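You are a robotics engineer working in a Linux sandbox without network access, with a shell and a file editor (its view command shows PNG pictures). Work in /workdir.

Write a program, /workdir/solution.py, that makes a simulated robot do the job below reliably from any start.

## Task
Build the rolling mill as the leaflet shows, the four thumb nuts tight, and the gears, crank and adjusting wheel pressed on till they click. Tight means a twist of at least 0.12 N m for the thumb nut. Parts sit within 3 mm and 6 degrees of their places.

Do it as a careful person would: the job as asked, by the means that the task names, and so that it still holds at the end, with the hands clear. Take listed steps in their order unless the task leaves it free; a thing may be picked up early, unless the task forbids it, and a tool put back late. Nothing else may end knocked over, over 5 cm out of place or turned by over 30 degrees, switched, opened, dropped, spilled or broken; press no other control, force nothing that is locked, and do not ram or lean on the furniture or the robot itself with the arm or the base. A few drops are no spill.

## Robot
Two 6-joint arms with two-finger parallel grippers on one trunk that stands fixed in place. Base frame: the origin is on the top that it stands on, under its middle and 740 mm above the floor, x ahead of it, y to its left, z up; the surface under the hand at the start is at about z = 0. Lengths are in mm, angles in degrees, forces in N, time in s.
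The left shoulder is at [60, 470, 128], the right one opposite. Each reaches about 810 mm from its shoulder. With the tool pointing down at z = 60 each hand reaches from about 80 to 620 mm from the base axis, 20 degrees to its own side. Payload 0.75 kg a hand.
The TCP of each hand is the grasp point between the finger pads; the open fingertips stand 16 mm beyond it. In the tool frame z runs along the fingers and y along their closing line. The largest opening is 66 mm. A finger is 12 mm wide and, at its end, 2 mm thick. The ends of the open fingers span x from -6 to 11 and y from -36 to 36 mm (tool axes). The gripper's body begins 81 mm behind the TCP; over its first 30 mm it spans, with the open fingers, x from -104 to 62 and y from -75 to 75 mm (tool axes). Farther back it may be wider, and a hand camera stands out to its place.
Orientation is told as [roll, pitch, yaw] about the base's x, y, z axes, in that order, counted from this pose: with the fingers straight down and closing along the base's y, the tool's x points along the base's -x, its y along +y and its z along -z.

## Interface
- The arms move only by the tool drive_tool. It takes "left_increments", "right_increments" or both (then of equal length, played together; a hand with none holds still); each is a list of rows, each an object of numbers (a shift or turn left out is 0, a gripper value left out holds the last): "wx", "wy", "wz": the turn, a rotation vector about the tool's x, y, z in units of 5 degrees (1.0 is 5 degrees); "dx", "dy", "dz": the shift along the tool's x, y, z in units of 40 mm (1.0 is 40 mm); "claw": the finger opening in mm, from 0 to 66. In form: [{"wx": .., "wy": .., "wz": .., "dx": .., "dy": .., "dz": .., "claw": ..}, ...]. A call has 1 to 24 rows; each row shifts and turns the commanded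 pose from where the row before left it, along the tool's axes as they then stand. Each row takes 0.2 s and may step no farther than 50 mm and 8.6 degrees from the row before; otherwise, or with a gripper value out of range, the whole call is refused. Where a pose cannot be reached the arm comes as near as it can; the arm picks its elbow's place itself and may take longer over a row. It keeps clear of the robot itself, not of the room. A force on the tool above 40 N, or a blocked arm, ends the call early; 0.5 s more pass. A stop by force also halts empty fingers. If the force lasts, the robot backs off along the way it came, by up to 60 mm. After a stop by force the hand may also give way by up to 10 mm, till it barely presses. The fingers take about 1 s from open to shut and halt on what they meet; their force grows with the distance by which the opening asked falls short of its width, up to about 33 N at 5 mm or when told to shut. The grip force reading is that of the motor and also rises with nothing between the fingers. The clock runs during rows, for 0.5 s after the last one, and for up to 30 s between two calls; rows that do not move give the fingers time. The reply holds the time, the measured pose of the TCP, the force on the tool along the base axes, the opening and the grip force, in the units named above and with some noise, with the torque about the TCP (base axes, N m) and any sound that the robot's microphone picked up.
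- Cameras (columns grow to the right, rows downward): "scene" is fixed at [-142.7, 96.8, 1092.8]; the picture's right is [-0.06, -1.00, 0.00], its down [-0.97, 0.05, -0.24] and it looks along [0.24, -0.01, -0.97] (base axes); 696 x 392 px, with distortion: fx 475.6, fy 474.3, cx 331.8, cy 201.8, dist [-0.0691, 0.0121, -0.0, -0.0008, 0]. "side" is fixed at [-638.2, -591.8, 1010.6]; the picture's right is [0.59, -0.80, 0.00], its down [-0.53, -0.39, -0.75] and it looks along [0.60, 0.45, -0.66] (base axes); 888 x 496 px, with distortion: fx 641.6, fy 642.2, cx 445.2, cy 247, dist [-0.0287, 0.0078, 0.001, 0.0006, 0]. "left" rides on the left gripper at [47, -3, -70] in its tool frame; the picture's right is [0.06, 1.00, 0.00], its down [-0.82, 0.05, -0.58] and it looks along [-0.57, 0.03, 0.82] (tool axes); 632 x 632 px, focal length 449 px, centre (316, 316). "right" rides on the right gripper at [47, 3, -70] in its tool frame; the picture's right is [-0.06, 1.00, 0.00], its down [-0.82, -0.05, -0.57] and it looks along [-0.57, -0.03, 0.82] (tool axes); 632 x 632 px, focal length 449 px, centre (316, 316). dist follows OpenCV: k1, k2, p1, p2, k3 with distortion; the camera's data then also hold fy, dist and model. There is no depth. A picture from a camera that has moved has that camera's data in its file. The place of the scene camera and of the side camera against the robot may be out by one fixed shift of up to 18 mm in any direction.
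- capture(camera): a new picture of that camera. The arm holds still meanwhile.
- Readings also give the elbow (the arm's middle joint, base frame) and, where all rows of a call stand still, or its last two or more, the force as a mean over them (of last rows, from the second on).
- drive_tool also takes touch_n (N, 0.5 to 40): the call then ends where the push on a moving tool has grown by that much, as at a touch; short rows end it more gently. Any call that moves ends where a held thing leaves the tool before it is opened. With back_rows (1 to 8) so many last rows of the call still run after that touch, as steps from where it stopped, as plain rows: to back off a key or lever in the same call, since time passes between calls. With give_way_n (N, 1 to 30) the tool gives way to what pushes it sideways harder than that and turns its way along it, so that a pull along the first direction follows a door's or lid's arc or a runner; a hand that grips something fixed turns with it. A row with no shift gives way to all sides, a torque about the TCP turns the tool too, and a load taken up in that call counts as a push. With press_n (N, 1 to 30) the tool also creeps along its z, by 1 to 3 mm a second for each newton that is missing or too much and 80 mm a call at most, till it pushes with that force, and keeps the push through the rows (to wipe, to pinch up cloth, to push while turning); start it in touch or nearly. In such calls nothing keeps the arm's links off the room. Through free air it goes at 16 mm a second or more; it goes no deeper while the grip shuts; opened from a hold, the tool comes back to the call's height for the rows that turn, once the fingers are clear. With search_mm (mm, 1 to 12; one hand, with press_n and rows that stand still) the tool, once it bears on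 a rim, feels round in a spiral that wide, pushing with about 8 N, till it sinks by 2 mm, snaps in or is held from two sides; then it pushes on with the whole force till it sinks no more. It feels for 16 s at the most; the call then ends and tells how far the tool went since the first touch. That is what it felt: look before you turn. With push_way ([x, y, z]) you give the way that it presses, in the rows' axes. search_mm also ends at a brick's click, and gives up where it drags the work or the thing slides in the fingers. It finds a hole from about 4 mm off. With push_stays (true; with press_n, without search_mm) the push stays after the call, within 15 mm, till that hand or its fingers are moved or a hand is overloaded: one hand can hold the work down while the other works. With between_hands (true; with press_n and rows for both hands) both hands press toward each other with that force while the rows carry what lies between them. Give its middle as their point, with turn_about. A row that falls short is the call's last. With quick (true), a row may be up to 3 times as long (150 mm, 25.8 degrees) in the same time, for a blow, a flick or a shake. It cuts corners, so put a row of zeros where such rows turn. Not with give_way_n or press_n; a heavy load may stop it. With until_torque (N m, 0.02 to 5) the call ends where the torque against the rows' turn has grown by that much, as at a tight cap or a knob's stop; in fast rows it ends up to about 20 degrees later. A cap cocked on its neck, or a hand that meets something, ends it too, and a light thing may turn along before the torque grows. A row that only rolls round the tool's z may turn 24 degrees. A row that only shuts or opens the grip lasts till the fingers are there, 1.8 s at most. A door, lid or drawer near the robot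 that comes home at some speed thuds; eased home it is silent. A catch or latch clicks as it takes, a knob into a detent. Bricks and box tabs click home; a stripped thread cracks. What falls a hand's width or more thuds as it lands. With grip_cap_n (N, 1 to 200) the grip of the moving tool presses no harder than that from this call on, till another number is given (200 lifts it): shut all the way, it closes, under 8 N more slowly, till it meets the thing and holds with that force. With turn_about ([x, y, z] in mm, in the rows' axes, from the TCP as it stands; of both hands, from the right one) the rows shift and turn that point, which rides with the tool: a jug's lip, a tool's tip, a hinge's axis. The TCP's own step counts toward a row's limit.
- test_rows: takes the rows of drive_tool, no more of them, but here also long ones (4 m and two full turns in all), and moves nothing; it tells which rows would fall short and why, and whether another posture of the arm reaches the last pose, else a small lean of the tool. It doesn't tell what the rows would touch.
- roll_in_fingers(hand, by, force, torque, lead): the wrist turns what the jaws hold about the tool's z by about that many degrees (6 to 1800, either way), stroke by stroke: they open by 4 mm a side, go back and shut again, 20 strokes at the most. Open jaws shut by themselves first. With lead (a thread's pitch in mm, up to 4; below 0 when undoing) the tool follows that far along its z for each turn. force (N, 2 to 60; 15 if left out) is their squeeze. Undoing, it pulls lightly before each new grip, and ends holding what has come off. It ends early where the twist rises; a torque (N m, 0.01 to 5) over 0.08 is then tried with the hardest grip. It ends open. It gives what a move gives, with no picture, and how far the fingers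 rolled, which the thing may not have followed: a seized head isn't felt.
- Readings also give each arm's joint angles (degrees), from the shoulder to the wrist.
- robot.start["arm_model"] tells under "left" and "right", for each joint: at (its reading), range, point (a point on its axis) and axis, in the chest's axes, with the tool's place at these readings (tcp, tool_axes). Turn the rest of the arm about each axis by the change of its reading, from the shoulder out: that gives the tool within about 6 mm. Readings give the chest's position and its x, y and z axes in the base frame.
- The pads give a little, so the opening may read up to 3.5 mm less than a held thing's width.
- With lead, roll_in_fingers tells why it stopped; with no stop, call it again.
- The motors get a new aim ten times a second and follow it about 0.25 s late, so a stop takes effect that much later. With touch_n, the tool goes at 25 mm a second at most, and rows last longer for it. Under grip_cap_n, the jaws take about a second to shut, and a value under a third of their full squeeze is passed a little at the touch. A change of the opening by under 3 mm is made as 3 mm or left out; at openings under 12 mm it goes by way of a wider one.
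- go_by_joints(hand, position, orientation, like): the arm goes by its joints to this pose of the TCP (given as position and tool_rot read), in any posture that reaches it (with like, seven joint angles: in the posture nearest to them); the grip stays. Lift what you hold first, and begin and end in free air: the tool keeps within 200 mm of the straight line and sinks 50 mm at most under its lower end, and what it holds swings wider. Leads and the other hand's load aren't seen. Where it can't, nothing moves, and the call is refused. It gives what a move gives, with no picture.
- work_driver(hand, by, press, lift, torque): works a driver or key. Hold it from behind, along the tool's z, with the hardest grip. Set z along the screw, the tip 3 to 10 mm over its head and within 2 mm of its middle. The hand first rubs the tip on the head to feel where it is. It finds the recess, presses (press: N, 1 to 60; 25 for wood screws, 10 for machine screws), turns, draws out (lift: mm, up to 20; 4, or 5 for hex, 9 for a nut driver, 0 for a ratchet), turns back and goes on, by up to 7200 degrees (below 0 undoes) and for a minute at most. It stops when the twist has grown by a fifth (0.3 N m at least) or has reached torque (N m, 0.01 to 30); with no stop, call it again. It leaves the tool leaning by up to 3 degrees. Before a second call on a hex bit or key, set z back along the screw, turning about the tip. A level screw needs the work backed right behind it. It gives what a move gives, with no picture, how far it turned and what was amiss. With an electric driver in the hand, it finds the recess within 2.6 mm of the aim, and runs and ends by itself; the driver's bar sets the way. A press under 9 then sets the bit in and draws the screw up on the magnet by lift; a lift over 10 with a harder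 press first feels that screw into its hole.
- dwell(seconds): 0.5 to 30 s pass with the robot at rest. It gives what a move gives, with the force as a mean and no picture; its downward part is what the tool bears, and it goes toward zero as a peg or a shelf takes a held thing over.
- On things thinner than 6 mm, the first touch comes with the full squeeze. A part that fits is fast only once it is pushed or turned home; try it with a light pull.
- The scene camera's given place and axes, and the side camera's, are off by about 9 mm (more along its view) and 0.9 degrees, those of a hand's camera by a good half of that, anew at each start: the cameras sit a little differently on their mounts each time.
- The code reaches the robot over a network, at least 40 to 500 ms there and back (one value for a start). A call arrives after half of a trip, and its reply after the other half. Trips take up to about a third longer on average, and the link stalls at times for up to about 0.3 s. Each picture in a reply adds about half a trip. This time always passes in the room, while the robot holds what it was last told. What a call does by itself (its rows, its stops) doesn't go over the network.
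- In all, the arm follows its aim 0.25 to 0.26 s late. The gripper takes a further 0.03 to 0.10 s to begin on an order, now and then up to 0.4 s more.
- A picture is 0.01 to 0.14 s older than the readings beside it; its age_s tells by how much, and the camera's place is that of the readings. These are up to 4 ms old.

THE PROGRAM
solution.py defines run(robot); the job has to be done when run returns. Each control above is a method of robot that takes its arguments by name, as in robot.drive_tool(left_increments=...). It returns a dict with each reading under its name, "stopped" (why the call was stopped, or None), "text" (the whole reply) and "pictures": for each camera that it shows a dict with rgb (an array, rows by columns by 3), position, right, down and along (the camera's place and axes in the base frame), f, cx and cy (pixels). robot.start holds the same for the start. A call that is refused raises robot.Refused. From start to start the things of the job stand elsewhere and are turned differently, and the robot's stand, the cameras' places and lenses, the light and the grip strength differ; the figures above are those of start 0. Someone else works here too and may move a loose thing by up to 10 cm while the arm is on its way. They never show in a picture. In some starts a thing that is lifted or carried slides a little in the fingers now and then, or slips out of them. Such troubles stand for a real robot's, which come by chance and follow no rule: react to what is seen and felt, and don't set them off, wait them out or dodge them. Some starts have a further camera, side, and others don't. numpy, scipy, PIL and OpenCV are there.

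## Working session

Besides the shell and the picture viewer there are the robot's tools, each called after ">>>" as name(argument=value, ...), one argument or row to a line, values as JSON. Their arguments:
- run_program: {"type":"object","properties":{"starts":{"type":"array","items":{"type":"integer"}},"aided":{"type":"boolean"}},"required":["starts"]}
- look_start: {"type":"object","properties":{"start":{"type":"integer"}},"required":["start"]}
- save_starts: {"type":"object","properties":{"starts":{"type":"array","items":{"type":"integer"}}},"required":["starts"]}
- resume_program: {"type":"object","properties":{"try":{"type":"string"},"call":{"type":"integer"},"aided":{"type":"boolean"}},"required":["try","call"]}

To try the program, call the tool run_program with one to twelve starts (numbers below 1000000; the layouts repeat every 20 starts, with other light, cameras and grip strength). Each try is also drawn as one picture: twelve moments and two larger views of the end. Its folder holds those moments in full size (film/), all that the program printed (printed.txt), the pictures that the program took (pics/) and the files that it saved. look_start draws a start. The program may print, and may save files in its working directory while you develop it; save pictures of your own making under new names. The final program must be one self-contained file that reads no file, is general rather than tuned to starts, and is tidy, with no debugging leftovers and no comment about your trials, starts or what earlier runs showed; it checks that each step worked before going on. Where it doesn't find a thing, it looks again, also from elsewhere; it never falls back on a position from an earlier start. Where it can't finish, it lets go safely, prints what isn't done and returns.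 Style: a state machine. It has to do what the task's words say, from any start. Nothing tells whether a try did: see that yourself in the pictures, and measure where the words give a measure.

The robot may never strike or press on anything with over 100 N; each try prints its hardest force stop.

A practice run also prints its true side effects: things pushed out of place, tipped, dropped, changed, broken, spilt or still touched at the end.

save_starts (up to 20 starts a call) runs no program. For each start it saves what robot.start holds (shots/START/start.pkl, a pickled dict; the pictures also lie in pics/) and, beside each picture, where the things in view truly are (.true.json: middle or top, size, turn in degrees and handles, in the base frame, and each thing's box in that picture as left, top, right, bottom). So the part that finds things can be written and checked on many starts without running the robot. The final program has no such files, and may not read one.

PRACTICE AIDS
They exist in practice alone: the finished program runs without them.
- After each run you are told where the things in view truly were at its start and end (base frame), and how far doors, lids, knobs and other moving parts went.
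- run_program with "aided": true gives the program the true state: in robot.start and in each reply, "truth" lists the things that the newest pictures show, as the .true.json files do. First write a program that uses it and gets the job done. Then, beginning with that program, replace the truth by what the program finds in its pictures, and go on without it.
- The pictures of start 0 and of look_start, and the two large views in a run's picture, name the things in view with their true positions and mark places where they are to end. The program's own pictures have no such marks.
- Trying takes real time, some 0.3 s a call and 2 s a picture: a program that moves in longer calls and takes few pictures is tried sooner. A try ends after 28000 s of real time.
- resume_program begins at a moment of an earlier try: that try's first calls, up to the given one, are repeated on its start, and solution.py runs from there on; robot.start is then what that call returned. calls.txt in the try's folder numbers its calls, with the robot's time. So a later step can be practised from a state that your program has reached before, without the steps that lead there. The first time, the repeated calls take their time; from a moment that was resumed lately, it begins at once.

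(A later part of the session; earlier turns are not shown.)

```bash
cd /workdir; cat src/40_view.py; cat dev/hooks.py dev/build.py dev/x_skip.py dev/x_run.py
```

```text
# ---------------------------------------------------------------- fitting shapes to pictures

DRAWS = 1.3 * np.random.default_rng(0).standard_normal((1500, 6))


@dataclasses.dataclass
class Fit:
    """A shape's pose in one picture, how well its edges were met, and what they tell about it."""
    pose: np.ndarray
    score: float = 0.0
    seen: float = 0.0
    information: np.ndarray = None
    pull: np.ndarray = None


class View:
    """One picture, the camera's pose, and the things known to stand in it."""

    def __init__(self, picture, pose):
        self.rgb = picture["rgb"]
        self.pose = pose
        self.focal = picture["f"]
        self.centre = np.array([picture["cx"], picture["cy"]]) - 0.5
        self.size = np.array(self.rgb.shape[1::-1])
        self.blind = np.zeros(self.rgb.shape[:2], np.uint8)
        self.standing = []
        image = cv2.GaussianBlur(np.sqrt(self.rgb.astype(np.float32) + 10), (0, 0), 0.7)
        self.slope = [cv2.Scharr(image, cv2.CV_32F, *way) for way in ((1, 0), (0, 1))]
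        grain = np.percentile(np.sum(self.slope[0][::3, ::3] ** 2 + self.slope[1][::3, ::3] ** 2, axis=2), 40)
        self.slope = [s / (np.sqrt(grain) + 0.7) for s in self.slope]

    def pixels(self, points):
        """Pixels of points given in the camera's axes."""
        return points[..., :2] / np.maximum(points[..., 2:], 5.0) * self.focal + self.centre

    def project(self, points):
        return self.pixels(apply(inverse(self.pose), points))

    def shows(self, pixels, border=3):
        inside = np.all((pixels > border) & (pixels < self.size - 1 - border), axis=-1)
        at = np.where(inside[..., None], pixels + 0.5, 0).astype(int)
        return inside & (self.blind[at[..., 1], at[..., 0]] == 0)

    def visible(self, shape, pose):
        """The edge points of a shape that this picture shows: points, directions, rows of its table."""
        eye = inverse(pose) @ self.pose[:, 3]
        points, along, facing = shape.outline(eye[:3])
        rows = np.flatnonzero(facing & self.shows(self.project(apply(pose, points))))
        mouths = points + np.abs(shape.table[:, 13:14]) * Z
        rows = rows[~shape.hides(mouths[rows], eye[:3])]
        for other, other_pose in self.standing:
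            back = inverse(other_pose)
            rows = rows[~other.hides(apply(back @ pose, mouths[rows]), (back @ self.pose)[:3, 3])]
        return points[rows], along[rows], rows

    def linearise(self, pose, points, along):
        """Pixels of edge points, the edges' normals there, and how a twist of the pose moves them."""
        local = inverse(self.pose) @ pose
        placed = apply(local, points)
        pixels = self.pixels(placed)
        run = self.pixels(placed + 0.1 * along @ local[:3, :3].T) - pixels
        normals = unit(run[:, ::-1] * [1, -1])
        depth = np.maximum(placed[:, 2:], 5.0)
        outward = -np.sum(normals * (pixels - self.centre), axis=1, keepdims=True)
        rate = np.hstack([normals * self.focal, outward]) / depth @ local[:3, :3]
        return pixels, normals, np.hstack([rate, np.radians(np.cross(points, rate))]), np.linalg.norm(run, axis=1) * 10

    def edges(self, pixels, normals, bright, reach):
        """Along each normal: the offsets at which the picture has an edge of that direction, and its clarity."""
        offsets = np.arange(-np.ceil(reach) - 1, np.ceil(reach) + 1.5, 0.5)
        line = pixels[:, None] + offsets[None, :, None] * normals[:, None]
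        tangent = (normals[:, ::-1] * [1, -1])[:, None]
        gx, gy = (sum(cv2.remap(s, (line + k * tangent).astype(np.float32), None, cv2.INTER_LINEAR,
                                borderMode=cv2.BORDER_REPLICATE) for k in (-1.2, 0, 1.2)) / 3 for s in self.slope)
        nx, ny = normals[:, 0, None, None], normals[:, 1, None, None]
        rise = gx * nx + gy * ny
        height = np.linalg.norm(rise, axis=2) * (rise.sum(axis=2) * bright[:, None] >= 0)
        skew = np.linalg.norm(gx * ny - gy * nx, axis=2)[:, 1:-1]
        before, here, after = height[:, :-2], height[:, 1:-1], height[:, 2:]
        peak = (here >= before) & (here > after) & self.shows(line[:, 1:-1], 1)
        fine = 0.25 * (before - after) / np.minimum(before - 2 * here + after, -1e-6)
        clarity = np.maximum(here - 1.5 * skew, 0) ** 2
        return offsets[1:-1] + np.clip(fine, -0.5, 0.5), np.where(peak, clarity / (clarity + 4.0), 0)

    def match(self, pixels, normals, bright, blur):
        """The likeliest edge near each point: its offset, and the trust that it earns."""
        offsets, clarity = self.edges(pixels, normals, bright, 2.5 * blur)
        likely = clarity ** 2 * np.exp(-0.5 * (offsets / blur) ** 2)
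        total = likely.sum(axis=1)
        return np.sum(likely * offsets, axis=1) / (total + 1e-9), total / (total + 0.15)

    def fit(self, shape, prior, doubt, start=None, blurs=(4, 3, 2, 1.5, 1, 1, 0.8)):
        """Draws a shape onto the picture's edges, held to `prior` with the covariance `doubt`."""
        pose = prior if start is None else start
        stiffness = np.linalg.inv(doubt)
        for step, blur in enumerate(blurs):
            if step % 2 == 0:
                points, along, rows = self.visible(shape, pose)
                if len(rows) < 8:
                    return Fit(pose)
            pixels, normals, rates, stretch = self.linearise(pose, points, along)
            offsets, trust = self.match(pixels, normals, shape.table[rows, 13], blur)
            length = shape.table[rows, 11] * np.minimum(stretch * shape.spacing, 5.0)
            runs = shape.table[rows, 12].astype(int)
            weights = length * trust
            weights = weights / (15.0 + np.bincount(runs, weights)[runs]) / (0.4 * blur) ** 2
            information = rates.T @ (rates * weights[:, None])
            pull = rates.T @ (weights * offsets)
            twist = np.linalg.solve(information + stiffness, pull - stiffness @ to_twist(inverse(prior) @ pose))
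            pose = pose @ from_twist(twist)
        return Fit(pose, np.sum(length * trust) / np.sum(length), np.sum(length), information, pull - information @ twist)

    def field(self):
        """The crisp edges' directions as doubled angles, blurred so that a rough pose already meets them."""
        gx, gy = self.slope
        xx, yy, xy = np.sum(gx * gx, axis=2), np.sum(gy * gy, axis=2), np.sum(gx * gy, axis=2)
        height = np.sqrt(xx + yy)
        crisp = np.maximum(height - 0.8 * cv2.GaussianBlur(height, (0, 0), 2.5), 0) ** 2 * (self.blind == 0)
        field = np.dstack([xx - yy, 2 * xy]) * (crisp / (crisp + 2) / (xx + yy + 1))[..., None]
        return cv2.GaussianBlur(field.astype(np.float32), (0, 0), 1.6)

    def scan(self, shape, pose, twists):
        """Rough scores of a shape at many small twists off a pose."""
        points, along, rows = self.visible(shape, pose)
        if len(rows) < 20:
            return np.zeros(len(twists))
        points, along, rows = (values[::len(rows) // 120 + 1] for values in (points, along, rows))
        _, normals, _, stretch = self.linearise(pose, points, along)
        moved = points + twists[:, None, :3] + np.cross(np.radians(twists[:, None, 3:]), points)
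        field = cv2.remap(self.field, self.project(apply(pose, moved)).astype(np.float32), None, cv2.INTER_LINEAR)
        nx, ny = normals.T
        weights = shape.table[rows, 11] * np.minimum(stretch * shape.spacing, 5.0)
        return (field[..., 0] * (nx * nx - ny * ny) + field[..., 1] * 2 * nx * ny) @ weights / weights.sum()

    def locate(self, shape, prior, doubt):
        """The best fit of a shape that is expected at `prior`, begun from several likely poses."""
        points, along, rows = self.visible(shape, prior)
        if len(rows) < 20:
            return Fit(prior)
        rates = self.linearise(prior, points, along)[2]
        root = np.linalg.cholesky(doubt)
        twists, starts = DRAWS @ root.T, []
        scores = self.scan(shape, prior, twists) - 0.001 * np.sum(DRAWS ** 2, axis=1)
        for twist in twists[np.argsort(-scores)[:40]]:
            if len(starts) < 8 and all(np.std(rates @ (twist - other)) > 1.8 for other in starts):
                starts.append(twist)
        fits = [self.fit(shape, prior, doubt)]
        fits += [self.fit(shape, prior, doubt, prior @ from_twist(twist), (2.5, 2, 1.5, 1, 1, 0.8)) for twist in starts]
        strain = [np.sum(np.linalg.solve(root, to_twist(inverse(prior) @ fit.pose)) ** 2) for fit in fits]
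        return fits[np.argmax([fit.score - 0.002 * cost for fit, cost in zip(fits, strain)])]

    def marked(self, shape, pose):
        """Whether the picture has a shape's holes and ticks, or its edges if it has none of those."""
        points, along, rows = self.visible(shape, pose)
        bright = shape.table[rows, 13]
        telling = (bright != 0) | ~shape.table[:, 13].any()
        if telling.sum() < 10:
            return False
        pixels, normals, _, _ = self.linearise(pose, points[telling], along[telling])
        return self.match(pixels, normals, bright[telling], 1.5)[1].mean() > 0.2

    def bears_out(self, kind, fit):
        """Whether a fit is good enough, and of the right colour and markings, to be a part of this kind."""
        if kind in (PLAIN, GROOVED) and self.marked(GROOVES, fit.pose) != (kind is GROOVED):
            return False
        return (fit.score > kind.least and self.marked(kind.shape, fit.pose)
                and self.coloured(kind.colour, apply(fit.pose, kind.shape.core)))

    def tones(self):
        red, green, blue = np.moveaxis(cv2.blur(self.rgb.astype(np.float32), (3, 3)) + 2, 2, 0)
        brightness = np.maximum(red, green)
        return np.dstack([np.log(red / green), np.log(green / blue), brightness / np.median(brightness[self.blind == 0])])

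    def coloured(self, colour, points):
        """Whether a set of points, or each of several sets, shows a colour on average."""
        pixels = self.project(points)
        shown = self.shows(pixels)[..., None]
        at = np.where(shown, pixels + 0.5, 0).astype(int)
        tone = np.sum(self.tones[at[..., 1], at[..., 0]] * shown, axis=-2) / (shown.sum(axis=-2) + 1e-9)
        red, yellow, brightness = np.moveaxis(tone, -1, 0)
        values = np.stack([np.degrees(np.arctan2(yellow, red)), np.hypot(red, yellow), brightness], axis=-1)
        low, high = np.transpose(COLOURS[colour])
        return (shown.mean(axis=(-2, -1)) > 0.6) & np.all((values >= low) & (values < high), axis=-1)

    def search(self, kind, low, high, level, headings, most):
        """The likeliest poses of a kind of part that rests at `level` between the corners `low` and `high`."""
        side = 44
        grid = np.array([(x, y, 0) for x in range(1 - side // 2, side // 2, 2) for y in range(1 - side // 2, side // 2, 2)])
        found = []
        for x, y in itertools.product(*(np.arange(a + side / 2, b + side / 2, side) for a, b in zip(low, high))):
            if not self.shows(self.project(grid + [x, y, level])).any():
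                continue
            for angle in headings:
                pose = shift(x, y, level + kind.rest) @ turn(Z, angle)
                steps = grid[self.coloured(kind.colour, grid[:, None] + apply(pose, kind.shape.core))]
                if len(steps):
                    scores = self.scan(kind.shape, pose, np.hstack([steps @ pose[:3, :3], 0 * steps]))
                    found.append((scores.max(), shift(*steps[scores.argmax()]) @ pose))
        poses = []
        for score, pose in sorted(found, key=lambda entry: -entry[0]):
            if score > 0.05 and all(gap > 8 or angle > 20 for gap, angle in (apart(pose, other) for other in poses)):
                poses.append(pose)
                if len(poses) == most:
                    break
        return poses


# ======== dev hooks
import time, pickle, traceback, os
np.set_printoptions(precision=2,suppress=True,linewidth=200)
LOG=open('log.txt','w'); T0=time.time(); DBG=dict(n=0,view=None,truth=None,calls=0,items=[],shots=[])
def log(*a):
    print('[%4d %4.0f]'%(DBG['calls'],time.time()-T0),*a,file=LOG,flush=True)
class Spy:
    def __init__(s,r): s._r=r; s.start=r.start; s.Refused=r.Refused; DBG['truth']=r.start.get('truth')
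    def __getattr__(s,n):
        f=getattr(s._r,n)
        def g(**k):
            DBG['calls']+=1
            r=f(**k)
            if r.get('truth'): DBG['truth']=r['truth']
            extra=[l for l in r['text'].splitlines() if not l.startswith(('t:','left_','right_','chest','left joints','right joints','truth'))]
            if extra and n!='capture': log('  <%s>'%n,' | '.join(extra)[:400])
            DBG['last']=r
            return r
        return g
def flush_view():
    v=DBG['view']
    if v is None: return
    im=cv2.resize((255*(v.rgb/255.)**.7).astype(np.uint8),None,fx=1.5,fy=1.5,interpolation=cv2.INTER_CUBIC)
    for c in cv2.findContours(v.blind,cv2.RETR_LIST,cv2.CHAIN_APPROX_SIMPLE)[0]: cv2.polylines(im,[(c*1.5).astype(np.int32)],True,(0,80,255),1)
    for px,t in DBG['items']:
        for u,k in zip(px,t):
            q=(u+.5)*1.5-.5; cv2.circle(im,(int(q[0]*8),int(q[1]*8)),5,(0,255,0) if k>.5 else (255,0,255),-1,cv2.LINE_8,3)
    cv2.imwrite('v%04d.jpg'%v.call,im[::-1,::-1,::-1],[1,88]); DBG['items']=[]; DBG['view']=None
def mark(v,shape,pose):
    P,A,rows=v.visible(shape,pose)
    if len(P):
        px,n,_,_=v.linearise(pose,P,A); DBG['items'].append((px,v.match(px,n,shape.table[rows,13],.8)[1]))
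def wrap(cls,name):
    def deco(fn):
        old=getattr(cls,name); setattr(cls,name,lambda *a,**k: fn(old,*a,**k)); return fn
    return deco
@wrap(Hand,'view')
def _(old,self,*a):
    flush_view(); v=old(self,*a); v.call=DBG['calls']; DBG['view']=v; return v
@wrap(View,'locate')
def _(old,self,shape,prior,doubt):
    f=old(self,shape,prior,doubt); DBG.setdefault('fits',[]).append((f,prior)); return f
@wrap(Bench,'sight')
def _(old,self,view,hand,thing,*a,**k):
    DBG['fits']=[]; r=old(self,view,hand,thing,*a,**k); fs=DBG['fits']; (f,prior),more=fs[0],''
    if len(fs)>1:
        more='alt %.2f'%fs[1][0].score
        if fs[1][0].score>max(f.score+.08,thing.kind.least-.1): more='STRAYED (narrow %.2f)'%f.score; f=fs[1][0]
    if r is not None: mark(view,thing.kind.shape,f.pose); log('   sight',hand.side[0],thing.kind.name,r,'%.2f %4.0f'%(f.score,f.seen),to_twist(inverse(prior)@f.pose),more)
    return r
@wrap(Bench,'place')
def _(old,self,hand,t,fit,*a,**k):
    mark(DBG['view'],t.kind.shape,fit.pose); old(self,hand,t,fit,*a,**k)
    log('   admit',t.kind.name,'%.2f %4.0f'%(fit.score,fit.seen),t.pose[:3,3],'%.1f'%heading(t.pose))
@wrap(Hand,'roll')
def _(old,self,claw,*a,**k):
    r=old(self,claw,*a,**k); m=DBG['m']
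    log('   roll claw',claw,'-> %.0f'%self.rolled,'T %.2f'%self.twist,'w',self.width,'F',self.felt,'off',m.off_nut(),'nut %.1f'%m.off_seat()[2],'t',DBG['last']['t']); return r
@wrap(Hand,'nudge')
def _(old,self,*a,**k):
    old(self,*a,**k); log('   nudge',DBG['m'].off_nut())
@wrap(Hand,'bear')
def _(old,self,f):
    old(self,f); m=DBG['m']; log('   bear %.0f'%np.linalg.norm(f),'F',self.felt,m.off_seat() if m.seat is not None else '')
@wrap(Hand,'creep')
def _(old,self,goals,*a,**k):
    r=old(self,goals,*a,**k)
    if goals:
        w=np.eye(4) if self.held is None else self.held.local
        log('   creep',self.side[0],len(goals),'off',to_twist(inverse(goals[-1]@w)@self.tool.pose@w).round(1))
    return r
@wrap(Bench,'travel')
def _(old,self,hand,goal,*a,**k):
    r=old(self,hand,goal,*a,**k); log('   travel',hand.side[0],goal[:3,3],'off',to_twist(inverse(goal)@hand.tool.pose),'q',hand.joints.read.round(0)); return r
def dev_run(robot,main):
    try: main(Spy(robot))
    except Exception:
        log(traceback.format_exc()); print(traceback.format_exc()[-900:])
    finally: flush_view(); print('real %.0f s, %d calls'%(time.time()-T0,DBG['calls']))
@wrap(Hand,'drive')
def _(old,self,*a,**k):
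    try: return old(self,*a,**k)
    finally:
        r=DBG['last']; ARM.append((DBG['calls'],self.side,DBG.get('state'),self.held.kind.name if self.held else None,self.wanted+self.lead+self.slack-self.sag(self.wanted),self.joints.read,np.sign(self.slack),self.wanted,r.get(self.side+'_wrist_force'),r.get(self.side+'_wrist_torque'),self.lead))
        if DBG.get('feeding'): log('     feed lag',to_twist(inverse(self.pose_at(self.wanted)@self.held.local)@self.tool.pose@self.held.local).round(1) if self.held else '','dq',(self.wanted-self.joints.read).round(1),'F',r.get(self.side+'_wrist_force'))
ARM=[]
@wrap(Hand,'feed')
def _(old,self,goal,*a,**k):
    DBG['feeding']=1
    try: r=old(self,goal,*a,**k)
    finally: DBG['feeding']=0
    return r
@wrap(Hand,'grip')
def _(old,self,w):
    old(self,w); log('   grip',w,'->',self.width,DBG['last'].get(self.side+'_gripper_force'))
import io, sys, types, base64, zlib
def _shared():
    d={n:v for n,v in globals().items() if isinstance(v,(Kind,type))}
    return d
def save_state(m,name):
    ids={id(v):n for n,v in _shared().items() if isinstance(v,Kind)}
    objs=[]; index={}
    class P(pickle.Pickler):
        def persistent_id(s,o):
            if id(o) in ids: return ('g',ids[id(o)])
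            if isinstance(o,Spy): return ('robot',)
            if isinstance(o,(Assembly,Bench,Belief,Node,Hand,Step)):
                if id(o) not in index: index[id(o)]=len(objs); objs.append(o)
                return ('o',index[id(o)],type(o).__name__)
    blobs=[]; index[id(m)]=0; objs.append(m)
    while len(blobs)<len(objs):
        f=io.BytesIO(); P(f).dump({k:v for k,v in vars(objs[len(blobs)]).items() if k not in('fixtures',)}); blobs.append(f.getvalue())
    open('s%04d_%s.bin'%(DBG['calls'],name),'wb').write(zlib.compress(pickle.dumps((name,blobs))))
def load_state(robot,data):
    name,blobs=pickle.loads(zlib.decompress(base64.b64decode(data))); fresh=Assembly(robot); objs={0:fresh}
    class U(pickle.Unpickler):
        def persistent_load(s,p):
            if p[0]=='g': return globals()[p[1]]
            if p[0]=='robot': return robot
            if p[1] not in objs: c=globals()[p[2]]; objs[p[1]]=c.__new__(c)
            return objs[p[1]]
    like={Assembly:dict(vars(fresh),surveyed=True),Bench:dict(vars(fresh.bench)),Hand:dict(vars(fresh.bench.hands['left']),adrift=False,mounted=True),Thing:dict(vars(Thing(Belief(),NUT)))}
    for i,b in enumerate(blobs):
        d=U(io.BytesIO(b)).load(); vars(objs[i]).update({**like.get(type(objs[i]),{}),**d})
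    new=leaflet(); rest=[s for s in fresh.steps if s.manner=='rest']; n=len(fresh.steps)-len(rest)
    fresh.steps=[handover(s.side) for s in rest]+new[len(new)-n:]
    return fresh,getattr(fresh,name)
STATES='survey search choose reach grasp carry align insert press screw stroke regrip tighten release check finish recover put_down give_up'.split()
def _state(name):
    old=getattr(Assembly,name)
    def f(m):
        DBG['state']=name; extra=''
        if name in('choose','carry','align','insert','screw','press','recover','search'): save_state(m,name)
        if m.part is not None and m.part.parent is m.hand.tool: extra='inhand %s'%to_twist(m.part.local@m.grip)
        if m.part is not None and m.seat is not None and name in('insert','screw','press','release','choose'): extra+=' off seat %s'%m.off_seat()
        if name not in('stroke','regrip'): log('==',name,m.step.kind.name if m.steps else '',extra)
        try: return old(m)
        except Exception as e:
            log('SETBACK',name,m.step.kind.name if m.steps else '',repr(e))
            if DBG.get('halt') and DBG['halt'](m): print('halted',name,e); return None
            raise
    f.__name__=name; setattr(Assembly,name,f)
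for _n in STATES: _state(_n)
def machine(robot,prepare=None):
    if 'STATE' in globals(): m,st=load_state(robot,STATE); DBG['calls']=STATE_CALL
    else: m=Assembly(robot); st=m.survey
    DBG['m']=m
    if prepare: st=prepare(m) or st
    try: m.run(st)
    finally: pickle.dump(ARM,open('arm.pkl','wb'))
"""build.py [dev files...] [runs/X/sNNNN_state.bin]: src/* (+ dev hooks) -> solution.py"""
import glob,sys,base64,os
s=''.join(open(f).read().rstrip()+'\n\n\n' for f in sorted(glob.glob('/workdir/src/*.py')))
for f in sys.argv[1:]:
    if f.endswith('.bin'): s+='STATE=%r\nSTATE_CALL=%d\n'%(base64.b64encode(open(f,'rb').read()),int(os.path.basename(f)[1:5]))
    else: s+=open('/workdir/dev/'+f).read()+'\n\n'
open('/workdir/solution.py','w').write(s.rstrip()+'\n')
print(len(s.splitlines()),'lines')
def run(robot):
    def prep(m):
        m.steps=m.steps[:1]+[s for s in m.steps[1:] if s.kind is not NUT]
        m.seat=m.step.seat@turn(Z,heading(m.seat))
        DBG['halt']=lambda m: m.setbacks>=2
    dev_run(robot,lambda r: machine(r,prep))
def run(robot): dev_run(robot,machine)
```

```bash
cd /workdir; ls runs/024_start28 | head -80; grep -n "" runs/024_start28/log.txt | sed -n '/choose gear/,$p' | cut -c1-220 | head -190
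```

```text
arm.pkl
calls.txt
film
film.png
log.txt
pics
printed.txt
s0494_screw.bin
s0536_choose.bin
s0550_carry.bin
s0551_align.bin
s0569_insert.bin
s0576_press.bin
s0586_choose.bin
s0598_carry.bin
s0599_align.bin
s0635_insert.bin
s0641_press.bin
s0647_recover.bin
s0648_carry.bin
s0650_align.bin
s0659_insert.bin
s0664_press.bin
s0683_carry.bin
s0683_recover.bin
s0685_align.bin
solution.py
v0498.jpg
v0503.jpg
v0508.jpg
v0511.jpg
v0514.jpg
v0518.jpg
v0522.jpg
v0525.jpg
v0536.jpg
v0540.jpg
v0543.jpg
v0550.jpg
v0552.jpg
v0556.jpg
v0562.jpg
v0565.jpg
v0576.jpg
v0586.jpg
v0588.jpg
v0591.jpg
v0598.jpg
v0600.jpg
v0604.jpg
v0610.jpg
v0613.jpg
v0619.jpg
v0622.jpg
v0628.jpg
v0631.jpg
v0641.jpg
v0651.jpg
v0655.jpg
v0664.jpg
v0686.jpg
54:[ 536  385] == choose gear  off seat [-0.12  0.2  -0.29  0.71  1.22  0.  ]
55:[ 538  391]    travel l [310. 400. 230.] off [-0.31 -1.32  0.83 -0.25  0.17 -0.08] q [ 15. -18. 109.   1.  91.  16.]
56:[ 538  391] == reach gear 
57:[ 539  394]    travel r [ 141.29 -215.81   93.9 ] off [-2.31 -2.57  1.07  0.44  0.25  0.16] q [ 75.  -0. 119.  -5.  72.  -1.]
58:[ 540  395]    sight r gear True 0.58  958 [ 1.72 -2.37  2.3  -0.01 -0.03  2.47] alt 0.58
59:[ 542  398]    creep r 1 off [-0.3  0.   0.3  0.1 -0.1 -0.1]
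60:[ 543  399]    sight r gear True 0.55 1360 [ 0.09 -0.24  0.93  0.01  0.14  0.14] alt 0.55
61:[ 547  403]    creep r 4 off [ 0.1 -0.8  0.2  0.1 -0.1  0.3]
62:[ 547  403] == grasp gear 
63:[ 548  406]    grip 0 -> 30.4 33.0
64:[ 550  409]    sight r gear True 0.50 1246 [ 0.3   1.39  0.3   2.58 -0.67 -0.13] alt 0.48
65:[ 550  409] == carry gear inhand [-0.43  0.05 -0.64 -0.05 -2.66  0.13]
66:[ 551  417]    travel r [ 159.86 -118.38   76.14] off [-5.83 -0.81  1.48  0.3  -0.87 -0.61] q [ 65.   7. 156. -30. -61.   8.]
67:[ 551  417] == align gear inhand [-0.43  0.05 -0.64 -0.05 -2.66  0.13]
68:[ 552  419]    sight r gear True 0.45 1291 [ 0.   -0.19 -0.17 -2.05  0.39 -0.01] alt 0.48
69:[ 552  419]    sight r frame True 0.70  422 [-2.06  2.25  1.88  0.24  0.42 -0.42] alt 0.71
70:[ 552  419]    sight r yoke True 0.72  319 [-0.47 -0.35  0.19  0.05 -0.05 -0.01] 
71:[ 552  419]    sight r pressure block True 0.80  270 [ 0.12  0.08  0.3  -0.03 -0.    0.  ] 
72:[ 552  420]    sight r bottom bearing True 0.77  276 [ 0.13 -0.03  0.16 -0.   -0.   -0.  ] 
73:[ 555  424]    creep r 3 off [-1.  -2.3  1.2 -0.5  0.5  0.2]
74:[ 556  426]    sight r gear True 0.49 1303 [ 0.   -0.16 -0.06 -0.97  0.13  0.02] alt 0.50
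75:[ 556  426]    sight r frame True 0.63  550 [-0.66  0.76  0.52  0.04  0.19 -0.12] alt 0.64
76:[ 556  426]    sight r grooved roller True 0.43  166 [-0.34 -0.17 -0.35  0.    0.05 -0.06] 
77:[ 556  426]    sight r yoke True 0.79  341 [ 0.17 -0.19  0.45  0.04 -0.03 -0.02] 
78:[ 556  426]    sight r spacer bearing True 0.76  121 [ 0.18 -0.03  0.53 -0.09  0.02  0.04] 
79:[ 556  426]    sight r pressure block True 0.80  408 [ 0.25  0.1   0.09 -0.05  0.02 -0.02] 
80:[ 556  427]    sight r bottom bearing True 0.80  291 [ 0.19  0.06  0.01  0.   -0.03 -0.  ] 
81:[ 560  433]    creep r 4 off [-1.5 -1.   0.5 -0.2  0.   0.2]
82:[ 562  436]    sight r gear True 0.47 1314 [-0.06 -0.18  0.15 -0.74  0.2  -0.03] alt 0.48
83:[ 562  436]    sight r frame True 0.65  383 [-0.47  0.08  0.19  0.04  0.08 -0.  ] alt 0.64
84:[ 562  436]    sight r yoke True 0.80  334 [-0.22 -0.39  0.33  0.05 -0.02 -0.02] 
85:[ 562  437]    sight r pressure block True 0.84  254 [ 0.03 -0.04  0.03 -0.01  0.02  0.  ] 
86:[ 562  437]    sight r bottom bearing True 0.77  302 [ 0.23 -0.08  0.1   0.02  0.    0.01] 
87:[ 564  440]    creep r 2 off [ 2.1 -3.7  1.2 -0.8 -0.5  0. ]
88:[ 565  441]    sight r gear True 0.49 1319 [ 0.02 -0.05 -0.13 -0.37  0.03 -0.03] alt 0.49
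89:[ 565  442]    sight r frame True 0.66  534 [-0.49  0.49  0.25  0.02  0.15 -0.1 ] alt 0.67
90:[ 565  442]    sight r grooved roller True 0.49  140 [-0.21  0.03 -0.38 -0.    0.06  0.02] 
91:[ 565  442]    sight r yoke True 0.71  337 [-0.28 -0.22  0.37  0.03 -0.04 -0.02] 
92:[ 565  442]    sight r spacer bearing True 0.80  115 [ 0.26  0.37  0.39 -0.1   0.03  0.02] 
93:[ 565  442]    sight r pressure block True 0.79  339 [ 0.33 -0.04  0.03 -0.02  0.   -0.03] 
94:[ 565  442]    sight r bottom bearing True 0.77  344 [ 0.2  -0.    0.28  0.04 -0.    0.  ] 
95:[ 569  448]    creep r 4 off [ 0.   0.3  0.1  0.1 -0.1 -0.1]
96:[ 569  448] == insert gear inhand [-1.09  0.05 -0.6   0.18  1.52  0.23] off seat [ 0.03  0.28 31.78  0.07 -0.09 -0.1 ]
97:[ 570  452]      feed lag [ 0.5 -0.4  0.2 -0.2 -0.3 -0.1] dq [-0.2  0.1 -0.1 -0.5 -0.2  0. ] F [0.6, -2.4, 0.4]
98:[ 571  458]      feed lag [ 0.7 -0.2  0.7 -0.3 -0.3 -0.1] dq [-0.1  0.3 -0.1 -0.4 -0.3 -0. ] F [-0.1, -3.4, 0.5]
99:[ 572  465]      feed lag [ 0.9 -0.2  0.5 -0.3 -0.3 -0.1] dq [-0.   0.2 -0.1 -0.4 -0.3 -0. ] F [-0.8, -3.6, 1.1]
100:[ 573  475]      feed lag [ 1.  -0.2  0.3 -0.2 -0.4 -0.2] dq [-0.1  0.1 -0.1 -0.5 -0.2 -0.1] F [-0.4, -2.3, 0.7]
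101:[ 574  484]      feed lag [ 1.  -0.3  1.4 -0.2 -0.3 -0.3] dq [ 0.1  0.2 -0.2 -0.2 -0.2 -0.2] F [-0.5, -6.8, 2.2]
102:[ 575  494]      feed lag [ 1.3 -1.   3.1 -0.2 -0.3 -0.3] dq [ 0.3  0.2 -0.5  0.   0.1 -0.2] F [-2.3, -13.5, 5.4]
103:[ 576  496]    sight r gear True 0.51 1036 [-0.09  0.07  0.48  0.06  0.6   0.02] alt 0.52
104:[ 576  497]    sight r frame True 0.51  293 [-0.13  0.83 -0.04 -0.02 -0.66  0.02] alt 0.53
105:[ 576  497]    sight r grooved roller True 0.54  410 [-0.26 -0.   -0.22  0.    0.1   0.03] 
106:[ 576  497]    sight r plain roller True 0.68  192 [-0.04  0.02  0.33  0.    0.02  0.  ] 
107:[ 576  497]    sight r yoke True 0.75  385 [-0.11 -0.15  0.37  0.05 -0.05 -0.04] 
108:[ 576  497]    sight r spacer bearing True 0.75  275 [ 0.21  0.1   0.55 -0.13  0.03  0.06] 
109:[ 576  497]    sight r pressure block True 0.71  397 [0.09 0.23 0.21 0.02 0.15 0.02] 
110:[ 576  497]    sight r bottom bearing True 0.74  360 [ 0.46 -0.05  0.11  0.18  0.11  0.01] 
111:[ 576  497] == press gear inhand [-1.04 -0.01 -1.05 -0.37  1.6   0.08] off seat [-0.28 -1.03  2.78  0.26  0.13 -0.27]
112:[ 577  533]    bear 3 F [ -2.2 -13.1   4.8] [ 0.39 -1.1   2.02  0.29 -0.03 -0.45]
113:[ 578  549]    bear 6 F [ -3.2 -17.4   4.7] [ 0.52 -1.23  1.82  0.24 -0.18 -0.91]
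114:[ 579  565]    bear 9 F [ -2.  -19.    2.5] [ 0.46 -1.12  1.46  0.26 -0.53 -1.32]
115:[ 580  580]    bear 12 F [ -2.8 -18.9  -0.7] [ 1.08 -0.96  0.49  0.2  -0.89 -1.8 ]
116:[ 581  597]   <drive_tool> heard: snap
117:[ 581  597]    bear 15 F [ -4.4 -21.   -1.8] [ 0.87 -0.7  -1.33  0.14 -1.34 -2.33]
118:[ 581  597] == release gear inhand [-1.04 -0.01 -1.05 -0.37  1.6   0.08] off seat [ 0.87 -0.7  -1.33  0.14 -1.34 -2.33]
119:[ 582  612]    bear 0 F [-0.4 -6.1  1.7] [ 0.43 -0.59 -1.6   0.08 -1.35 -2.59]
120:[ 583  617]    grip 42 -> 41.5 0.1
121:[ 584  622] == check gear 
122:[ 585  623]    grip 66 -> 65.5 0.0
123:[ 586  624]    sight r frame True 0.66  345 [-0.74 -0.18 -0.04  0.08 -0.39  0.03] 
124:[ 586  624]    sight r gear True 0.54 1028 [-0.57 -0.42  3.47  0.1  -0.7  -0.  ] alt 0.54
125:[ 586  624] == choose gear  off seat [-0.41 -0.29  3.27  0.11 -0.69 -0.  ]
126:[ 586  625] == reach gear 
127:[ 587  631]    travel r [ 131.02 -154.3    93.9 ] off [ 7.83  0.19 -0.35 -0.24  1.79  1.04] q [ 87.   4. 114. -19.  67. -57.]
128:[ 588  633]    sight r gear True 0.60  931 [ 3.15 -1.95  2.24 -0.08 -0.03  1.19] alt 0.61
129:[ 590  636]    creep r 1 off [ 2.1 -1.4  0.6  0.3  0.1 -0.5]
130:[ 591  638]    sight r gear True 0.53 1344 [ 0.52  0.12  0.44  0.1  -0.09 -0.03] alt 0.53
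131:[ 595  642]    creep r 4 off [-0.7  0.9 -0.5  0.1 -0.1 -0.1]
132:[ 595  642] == grasp gear 
133:[ 596  644]    grip 0 -> 31.3 33.1
134:[ 598  647]    sight r gear True 0.59 1247 [-0.44  0.04  1.09  1.28  2.98  0.07] alt 0.58
135:[ 598  647] == carry gear inhand [ 0.86  0.08 -1.2  -0.35 -3.22 -0.17]
136:[ 599  656]    travel r [ 164.06 -101.02  109.19] off [-6.98 -0.96  0.89  0.08 -1.56  0.09] q [ 58.   3. 149. -49. -58.  52.]
137:[ 599  656] == align gear inhand [ 0.86  0.08 -1.2  -0.35 -3.22 -0.17]
138:[ 600  657]    sight r gear True 0.52 1255 [ 0.44 -0.03  0.6   0.46 -2.05 -0.24] alt 0.52
139:[ 600  658]    sight r frame True 0.74  196 [-0.75 -1.53  1.22  0.04  0.07  0.07] alt 0.71
140:[ 600  658]    sight r gear True 0.52 1024 [ 0.47  1.11 -0.82 -0.45  0.   -0.03] 
141:[ 600  658]    sight r plain roller True 0.61  180 [-0.24 -0.18  0.45 -0.01 -0.07 -0.03] 
142:[ 600  658]    sight r spacer bearing True 0.72  276 [ 0.06  0.12 -0.04 -0.19 -0.01 -0.06] 
143:[ 600  658]    sight r pressure block True 0.77  114 [-0.   -0.12 -0.41  0.01 -0.02 -0.  ] 
144:[ 600  658]    sight r bottom bearing True 0.77  175 [ 0.07 -0.03 -0.41 -0.11  0.   -0.02] 
145:[ 603  665]    creep r 3 off [ 2.2  0.4 -0.1  0.1 -0.2 -0.2]
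146:[ 604  666]    sight r gear True 0.58 1258 [ 0.17 -0.    0.26  0.08 -0.82  0.37] alt 0.56
147:[ 604  667]    sight r frame True 0.73  206 [-1.43 -0.13  0.54 -0.06  0.03  1.4 ] STRAYED (narrow 0.64)
148:[ 604  667]    sight r gear True 0.55 1040 [-1.19 -0.02  0.21 -0.47 -0.82 -0.04] 
149:[ 604  667]    sight r plain roller True 0.62  182 [ 0.25 -0.42 -0.17 -0.02 -0.03 -0.24] 
150:[ 604  667]    sight r yoke True 0.73  218 [-0.24  0.14 -0.06  0.03  0.   -0.09] 
151:[ 604  667]    sight r spacer bearing True 0.82  220 [ 0.99  0.01 -0.52 -0.01 -0.03 -0.02] 
152:[ 604  667]    sight r pressure block True 0.83  160 [ 0.73 -0.09 -0.12 -0.07 -0.02 -0.01] 
153:[ 604  667]    sight r bottom bearing True 0.78  240 [ 0.67  0.02 -0.4  -0.04 -0.   -0.04] 
154:[ 608  673]    creep r 4 off [ 0.4  1.2  0.5  0.3 -0.2  0.1]
155:[ 610  677]    sight r gear True 0.50 1267 [ 0.09  0.03  0.04  0.32 -0.43  0.15] alt 0.51
156:[ 610  677]    sight r frame True 0.73  155 [-3.27  0.14 -0.04  0.09 -0.05  1.28] STRAYED (narrow 0.61)
157:[ 610  677]    sight r gear True 0.47 1123 [-1.79  0.55  1.01 -0.78 -2.66  0.02] 
158:[ 610  677]    sight r plain roller True 0.47  182 [ 0.55 -0.9   0.19 -0.01 -0.07  0.48] 
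159:[ 610  677]    sight r yoke True 0.74  228 [ 0.52 -0.26  0.96  0.09  0.06  0.22] 
160:[ 610  677]    sight r spacer bearing True 0.68  210 [ 2.36 -0.58 -0.43  0.   -0.05 -0.08] 
161:[ 610  677]    sight r pressure block True 0.70  114 [ 1.76 -0.42  0.23 -0.04  0.05 -0.05] 
162:[ 610  678]    sight r bottom bearing True 0.75  276 [ 1.4  -0.26 -0.25 -0.06  0.02 -0.07] 
163:[ 612  682]    creep r 2 off [ 2.   2.8  0.7  0.6 -0.5  0.2]
164:[ 613  684]    sight r gear True 0.58 1275 [ 0.05  0.03  0.09 -0.03 -0.38 -0.06] alt 0.58
165:[ 613  684]    sight r frame True 0.62  217 [ 0.71  0.26  0.34 -0.11 -0.1   0.19] alt 0.69
166:[ 613  684]    sight r gear True 0.58 1058 [ 0.12 -0.38  0.75 -0.08  0.04  0.  ] 
167:[ 613  684]    sight r plain roller True 0.57  181 [-0.3  -0.09  0.04 -0.   -0.01  0.02] 
168:[ 613  684]    sight r yoke True 0.73  207 [ 0.01 -0.21 -0.03  0.06  0.08  0.08] 
169:[ 613  684]    sight r spacer bearing True 0.81  220 [ 1.02 -0.08 -0.51  0.02 -0.01  0.03] 
170:[ 613  684]    sight r pressure block True 0.81  166 [ 0.85 -0.15 -0.17 -0.08 -0.01  0.01] 
171:[ 613  684]    sight r bottom bearing True 0.77  258 [ 0.36  0.12 -0.45 -0.09  0.03 -0.04] 
172:[ 617  692]    creep r 4 off [ 0.7  1.4  0.3  0.2  0.1 -0. ]
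173:[ 619  696]    sight r gear True 0.51 1293 [ 0.22 -0.03  0.07 -0.03 -0.88 -0.04] alt 0.50
174:[ 619  696]    sight r frame True 0.61  167 [ 0.06 -0.15  0.54 -0.01  0.05  0.02] alt 0.68
175:[ 619  696]    sight r gear True 0.55 1178 [-0.07  0.14  0.25 -0.02 -0.02 -0.  ] 
176:[ 619  696]    sight r plain roller True 0.58  186 [ 0.18 -0.09 -0.   -0.   -0.04  0.02] 
177:[ 619  696]    sight r yoke True 0.68  149 [-0.2  -0.21 -0.06  0.01  0.    0.  ] 
178:[ 619  697]    sight r spacer bearing True 0.80  226 [ 0.68 -0.12 -0.27 -0.05  0.    0.01] 
179:[ 619  697]    sight r pressure block True 0.84  109 [ 0.39 -0.11 -0.1   0.    0.01 -0.01] 
180:[ 619  697]    sight r bottom bearing True 0.81  195 [-0.04  0.1  -0.31 -0.02  0.02  0.  ] 
181:[ 621  702]    creep r 2 off [-0.4  2.5 -0.7  0.6 -0.1 -0.1]
182:[ 622  704]    sight r gear True 0.58 1285 [-0.1   0.08 -0.01  0.27  0.24 -0.02] alt 0.59
183:[ 622  704]    sight r frame True 0.61  164 [-0.45  0.09  0.45 -0.04 -0.07  0.08] alt 0.68
184:[ 622  704]    sight r gear True 0.50  995 [ 0.02  0.    0.15  0.02 -0.07  0.  ] 
185:[ 622  704]    sight r plain roller True 0.61  163 [ 0.05 -0.04 -0.1  -0.   -0.01  0.03] 
186:[ 622  704]    sight r yoke True 0.75  188 [-0.12 -0.35 -0.22  0.02  0.11  0.04] 
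187:[ 622  705]    sight r spacer bearing True 0.83  207 [ 0.36 -0.04 -0.24 -0.07  0.    0.01] 
188:[ 622  705]    sight r pressure block True 0.82  164 [ 0.31 -0.14 -0.03 -0.03  0.    0.01] 
189:[ 622  705]    sight r bottom bearing True 0.78  156 [-0.14  0.1  -0.24 -0.01  0.03  0.01] 
190:[ 626  716]    creep r 4 off [ 1.1  0.2 -0.6 -0.1 -0.2 -0.2]
191:[ 628  725]    sight r gear True 0.49 1284 [-0.04 -0.02  0.03  0.2   0.44 -0.  ] alt 0.50
192:[ 628  725]    sight r frame True 0.67  144 [-0.26 -0.42  0.6   0.02  0.01  0.03] alt 0.72
193:[ 628  726]    sight r gear True 0.52 1131 [-0.06  0.2   0.11 -0.05 -0.06 -0.  ] 
194:[ 628  726]    sight r plain roller True 0.54  185 [-0.03 -0.09  0.02 -0.   -0.02 -0.  ] 
195:[ 628  726]    sight r yoke True 0.76  107 [-0.23 -0.28 -0.08  0.   -0.01  0.01] 
196:[ 628  726]    sight r spacer bearing True 0.83  223 [ 0.4  -0.08 -0.28 -0.11 -0.01  0.  ] 
197:[ 628  726]    sight r pressure block True 0.82  117 [ 0.25 -0.14 -0.01  0.02  0.01  0.  ] 
198:[ 628  726]    sight r bottom bearing True 0.78  185 [-0.14  0.1  -0.24 -0.01  0.03  0.01] 
199:[ 630  731]    creep r 2 off [ 1.5 -1.7  0.1 -0.3 -0.4  0.1]
200:[ 631  733]    sight r gear True 0.56 1278 [-0.01 -0.01 -0.05 -0.11 -0.04  0.  ] alt 0.57
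201:[ 631  734]    sight r frame True 0.73  177 [-1.23  1.18  0.56  0.11  0.03 -0.48] STRAYED (narrow 0.63)
202:[ 631  734]    sight r gear True 0.57 1085 [-0.19 -0.27  0.86 -0.09 -0.18 -0.01] 
203:[ 631  734]    sight r plain roller True 0.56  185 [ 0.45 -0.25 -0.19  0.   -0.01  0.18] 
204:[ 631  734]    sight r yoke True 0.75  226 [-0.08 -0.37 -0.1   0.06  0.03  0.15] 
205:[ 631  734]    sight r spacer bearing True 0.82  220 [ 0.9  -0.26 -0.38 -0.09 -0.01  0.02] 
206:[ 631  734]    sight r pressure block True 0.83  142 [ 0.56 -0.18 -0.13 -0.02  0.    0.  ] 
207:[ 631  734]    sight r bottom bearing True 0.79  221 [ 0.16  0.01 -0.29 -0.01  0.02  0.01] 
208:[ 635  743]    creep r 4 off [ 0.7  0.1 -0.2  0.  -0.1  0.2]
209:[ 635  743] == insert gear inhand [ 0.86  0.41 -1.9   2.47 -0.47  0.45] off seat [ 0.75  0.12 14.73  0.05 -0.12  0.22]
210:[ 636  749]      feed lag [ 1.   0.8  0.6  0.3 -0.3  0.1] dq [-0.   0.1 -0.1 -0.3 -0.4  0.1] F [-0.9, -4.5, 0.5]
211:[ 637  756]      feed lag [ 0.9  1.3 -0.   0.1 -0.2  0. ] dq [ 0.2 -0.1  0.1  0.1 -0.3 -0.1] F [-1.1, -3.5, 0.0]
212:[ 638  765]      feed lag [ 0.9  1.3  0.1  0.1 -0.2  0.1] dq [ 0.2 -0.   0.1  0.2 -0.3 -0. ] F [-1.7, -4.2, 1.0]
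213:[ 639  773]      feed lag [ 1.6  1.5  1.5  0.2 -0.4 -0.1] dq [ 0.3  0.  -0.2  0.2 -0.2 -0.1] F [-2.5, -10.1, 2.4]
214:[ 640  782]      feed lag [ 1.6  1.5  3.8  0.1 -0.3 -0.1] dq [ 0.6  0.2 -0.6  0.5  0.1 -0.1] F [-3.1, -15.3, 6.0]
215:[ 641  784]    sight r gear True 0.60 1281 [ 0.08 -0.01 -0.23 -0.59 -0.75 -0.32] alt 0.64
216:[ 641  784]    sight r gear True 0.50  895 [ 0.46 -0.14 -0.41 -0.01 -0.    0.01] 
217:[ 641  784]    sight r plain roller True 0.64  140 [ 0.05  0.08  0.11  0.   -0.05  0.06] 
218:[ 641  784]    sight r yoke True 0.81  225 [-0.29 -0.03  0.04  0.04 -0.04 -0.02] 
219:[ 641  784]    sight r spacer bearing True 0.83  186 [ 0.55 -0.02 -0.09 -0.03  0.   -0.01] 
220:[ 641  785]    sight r pressure block True 0.83  247 [ 0.47 -0.1  -0.15 -0.07 -0.04 -0.  ] 
221:[ 641  785]    sight r bottom bearing True 0.79  129 [-0.14  0.16 -0.36 -0.05  0.03  0.  ] 
222:[ 641  785] == press gear inhand [ 0.63  0.31 -1.7   2.26  0.46  0.74] off seat [ 1.62  0.31  2.59 -0.44 -1.05 -0.32]
223:[ 642  805]    bear 3 F [ -2.  -14.4   2.9] [ 1.42  0.92  1.79 -0.37 -1.03 -0.65]
224:[ 643  816]    bear 6 F [ -3.8 -18.5   4.7] [ 1.32  0.99  0.52  0.2  -0.83 -1.55]
225:[ 644  828]    bear 9 F [ -4.8 -22.4   2.3] [ 0.95  1.38 -0.79  0.9  -0.76 -2.28]
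226:[ 645  841]    bear 12 F [ -6.4 -31.3   4.4] [ 0.96  2.61 -1.89  1.68 -0.5  -3.18]
227:[ 646  853]    bear 15 F [ -6.6 -32.8   3.2] [-0.56  3.03 -3.73  2.61 -0.02 -4.07]
228:[ 647  863]    bear 18 F [ -7.1 -35.2   3.9] [-3.45  3.42 -6.37  3.72  0.63 -5.32]
229:[ 647  863] SETBACK press gear Setback('the gear does not click')
230:[ 647  863] == recover gear inhand [ 0.63  0.31 -1.7   2.26  0.46  0.74]
231:[ 648  875] == carry gear inhand [ 0.63  0.31 -1.7   2.26  0.46  0.74]
232:[ 650  879]    travel r [164.44 -99.05 109.07] off [-3.82  3.66  1.33 -0.87 -1.03 -0.15] q [ 59.   6. 150. -47. -65.  47.]
233:[ 650  879] == align gear inhand [ 0.63  0.31 -1.7   2.26  0.46  0.74]
234:[ 651  881]    sight r gear True 0.42 1272 [-0.8   0.84  0.68  1.26  1.58  0.19] alt 0.44
235:[ 651  881]    sight r frame True 0.59  159 [-0.82  0.4   0.78  0.1  -0.14  0.12] alt 0.62
236:[ 651  881]    sight r gear True 0.51 1067 [ 0.66 -0.02  0.05 -0.03  0.11  0.01] 
237:[ 651  881]    sight r plain roller True 0.59  178 [-0.06  0.26  0.29  0.   -0.04  0.04] 
238:[ 651  881]    sight r spacer bearing True 0.84  239 [-0.07 -0.02 -0.34 -0.15 -0.01  0.02] 
239:[ 651  882]    sight r bottom bearing True 0.78  171 [-0.26 -0.05 -0.21  0.    0.03  0.03] 
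240:[ 654  888]    creep r 3 off [ 0.8  2.1 -0.4  0.5 -0.2 -0.1]
241:[ 655  890]    sight r gear True 0.52 1249 [-0.11  0.3   1.02  0.76  0.76 -0.31] alt 0.54
242:[ 655  890]    sight r frame True 0.71  198 [-1.14 -0.82  0.29 -0.07  0.03  1.93] STRAYED (narrow 0.58)
243:[ 655  890]    sight r gear True 0.53 1070 [-0.98 -0.16  0.67 -0.2  -0.4  -0.03] 
```

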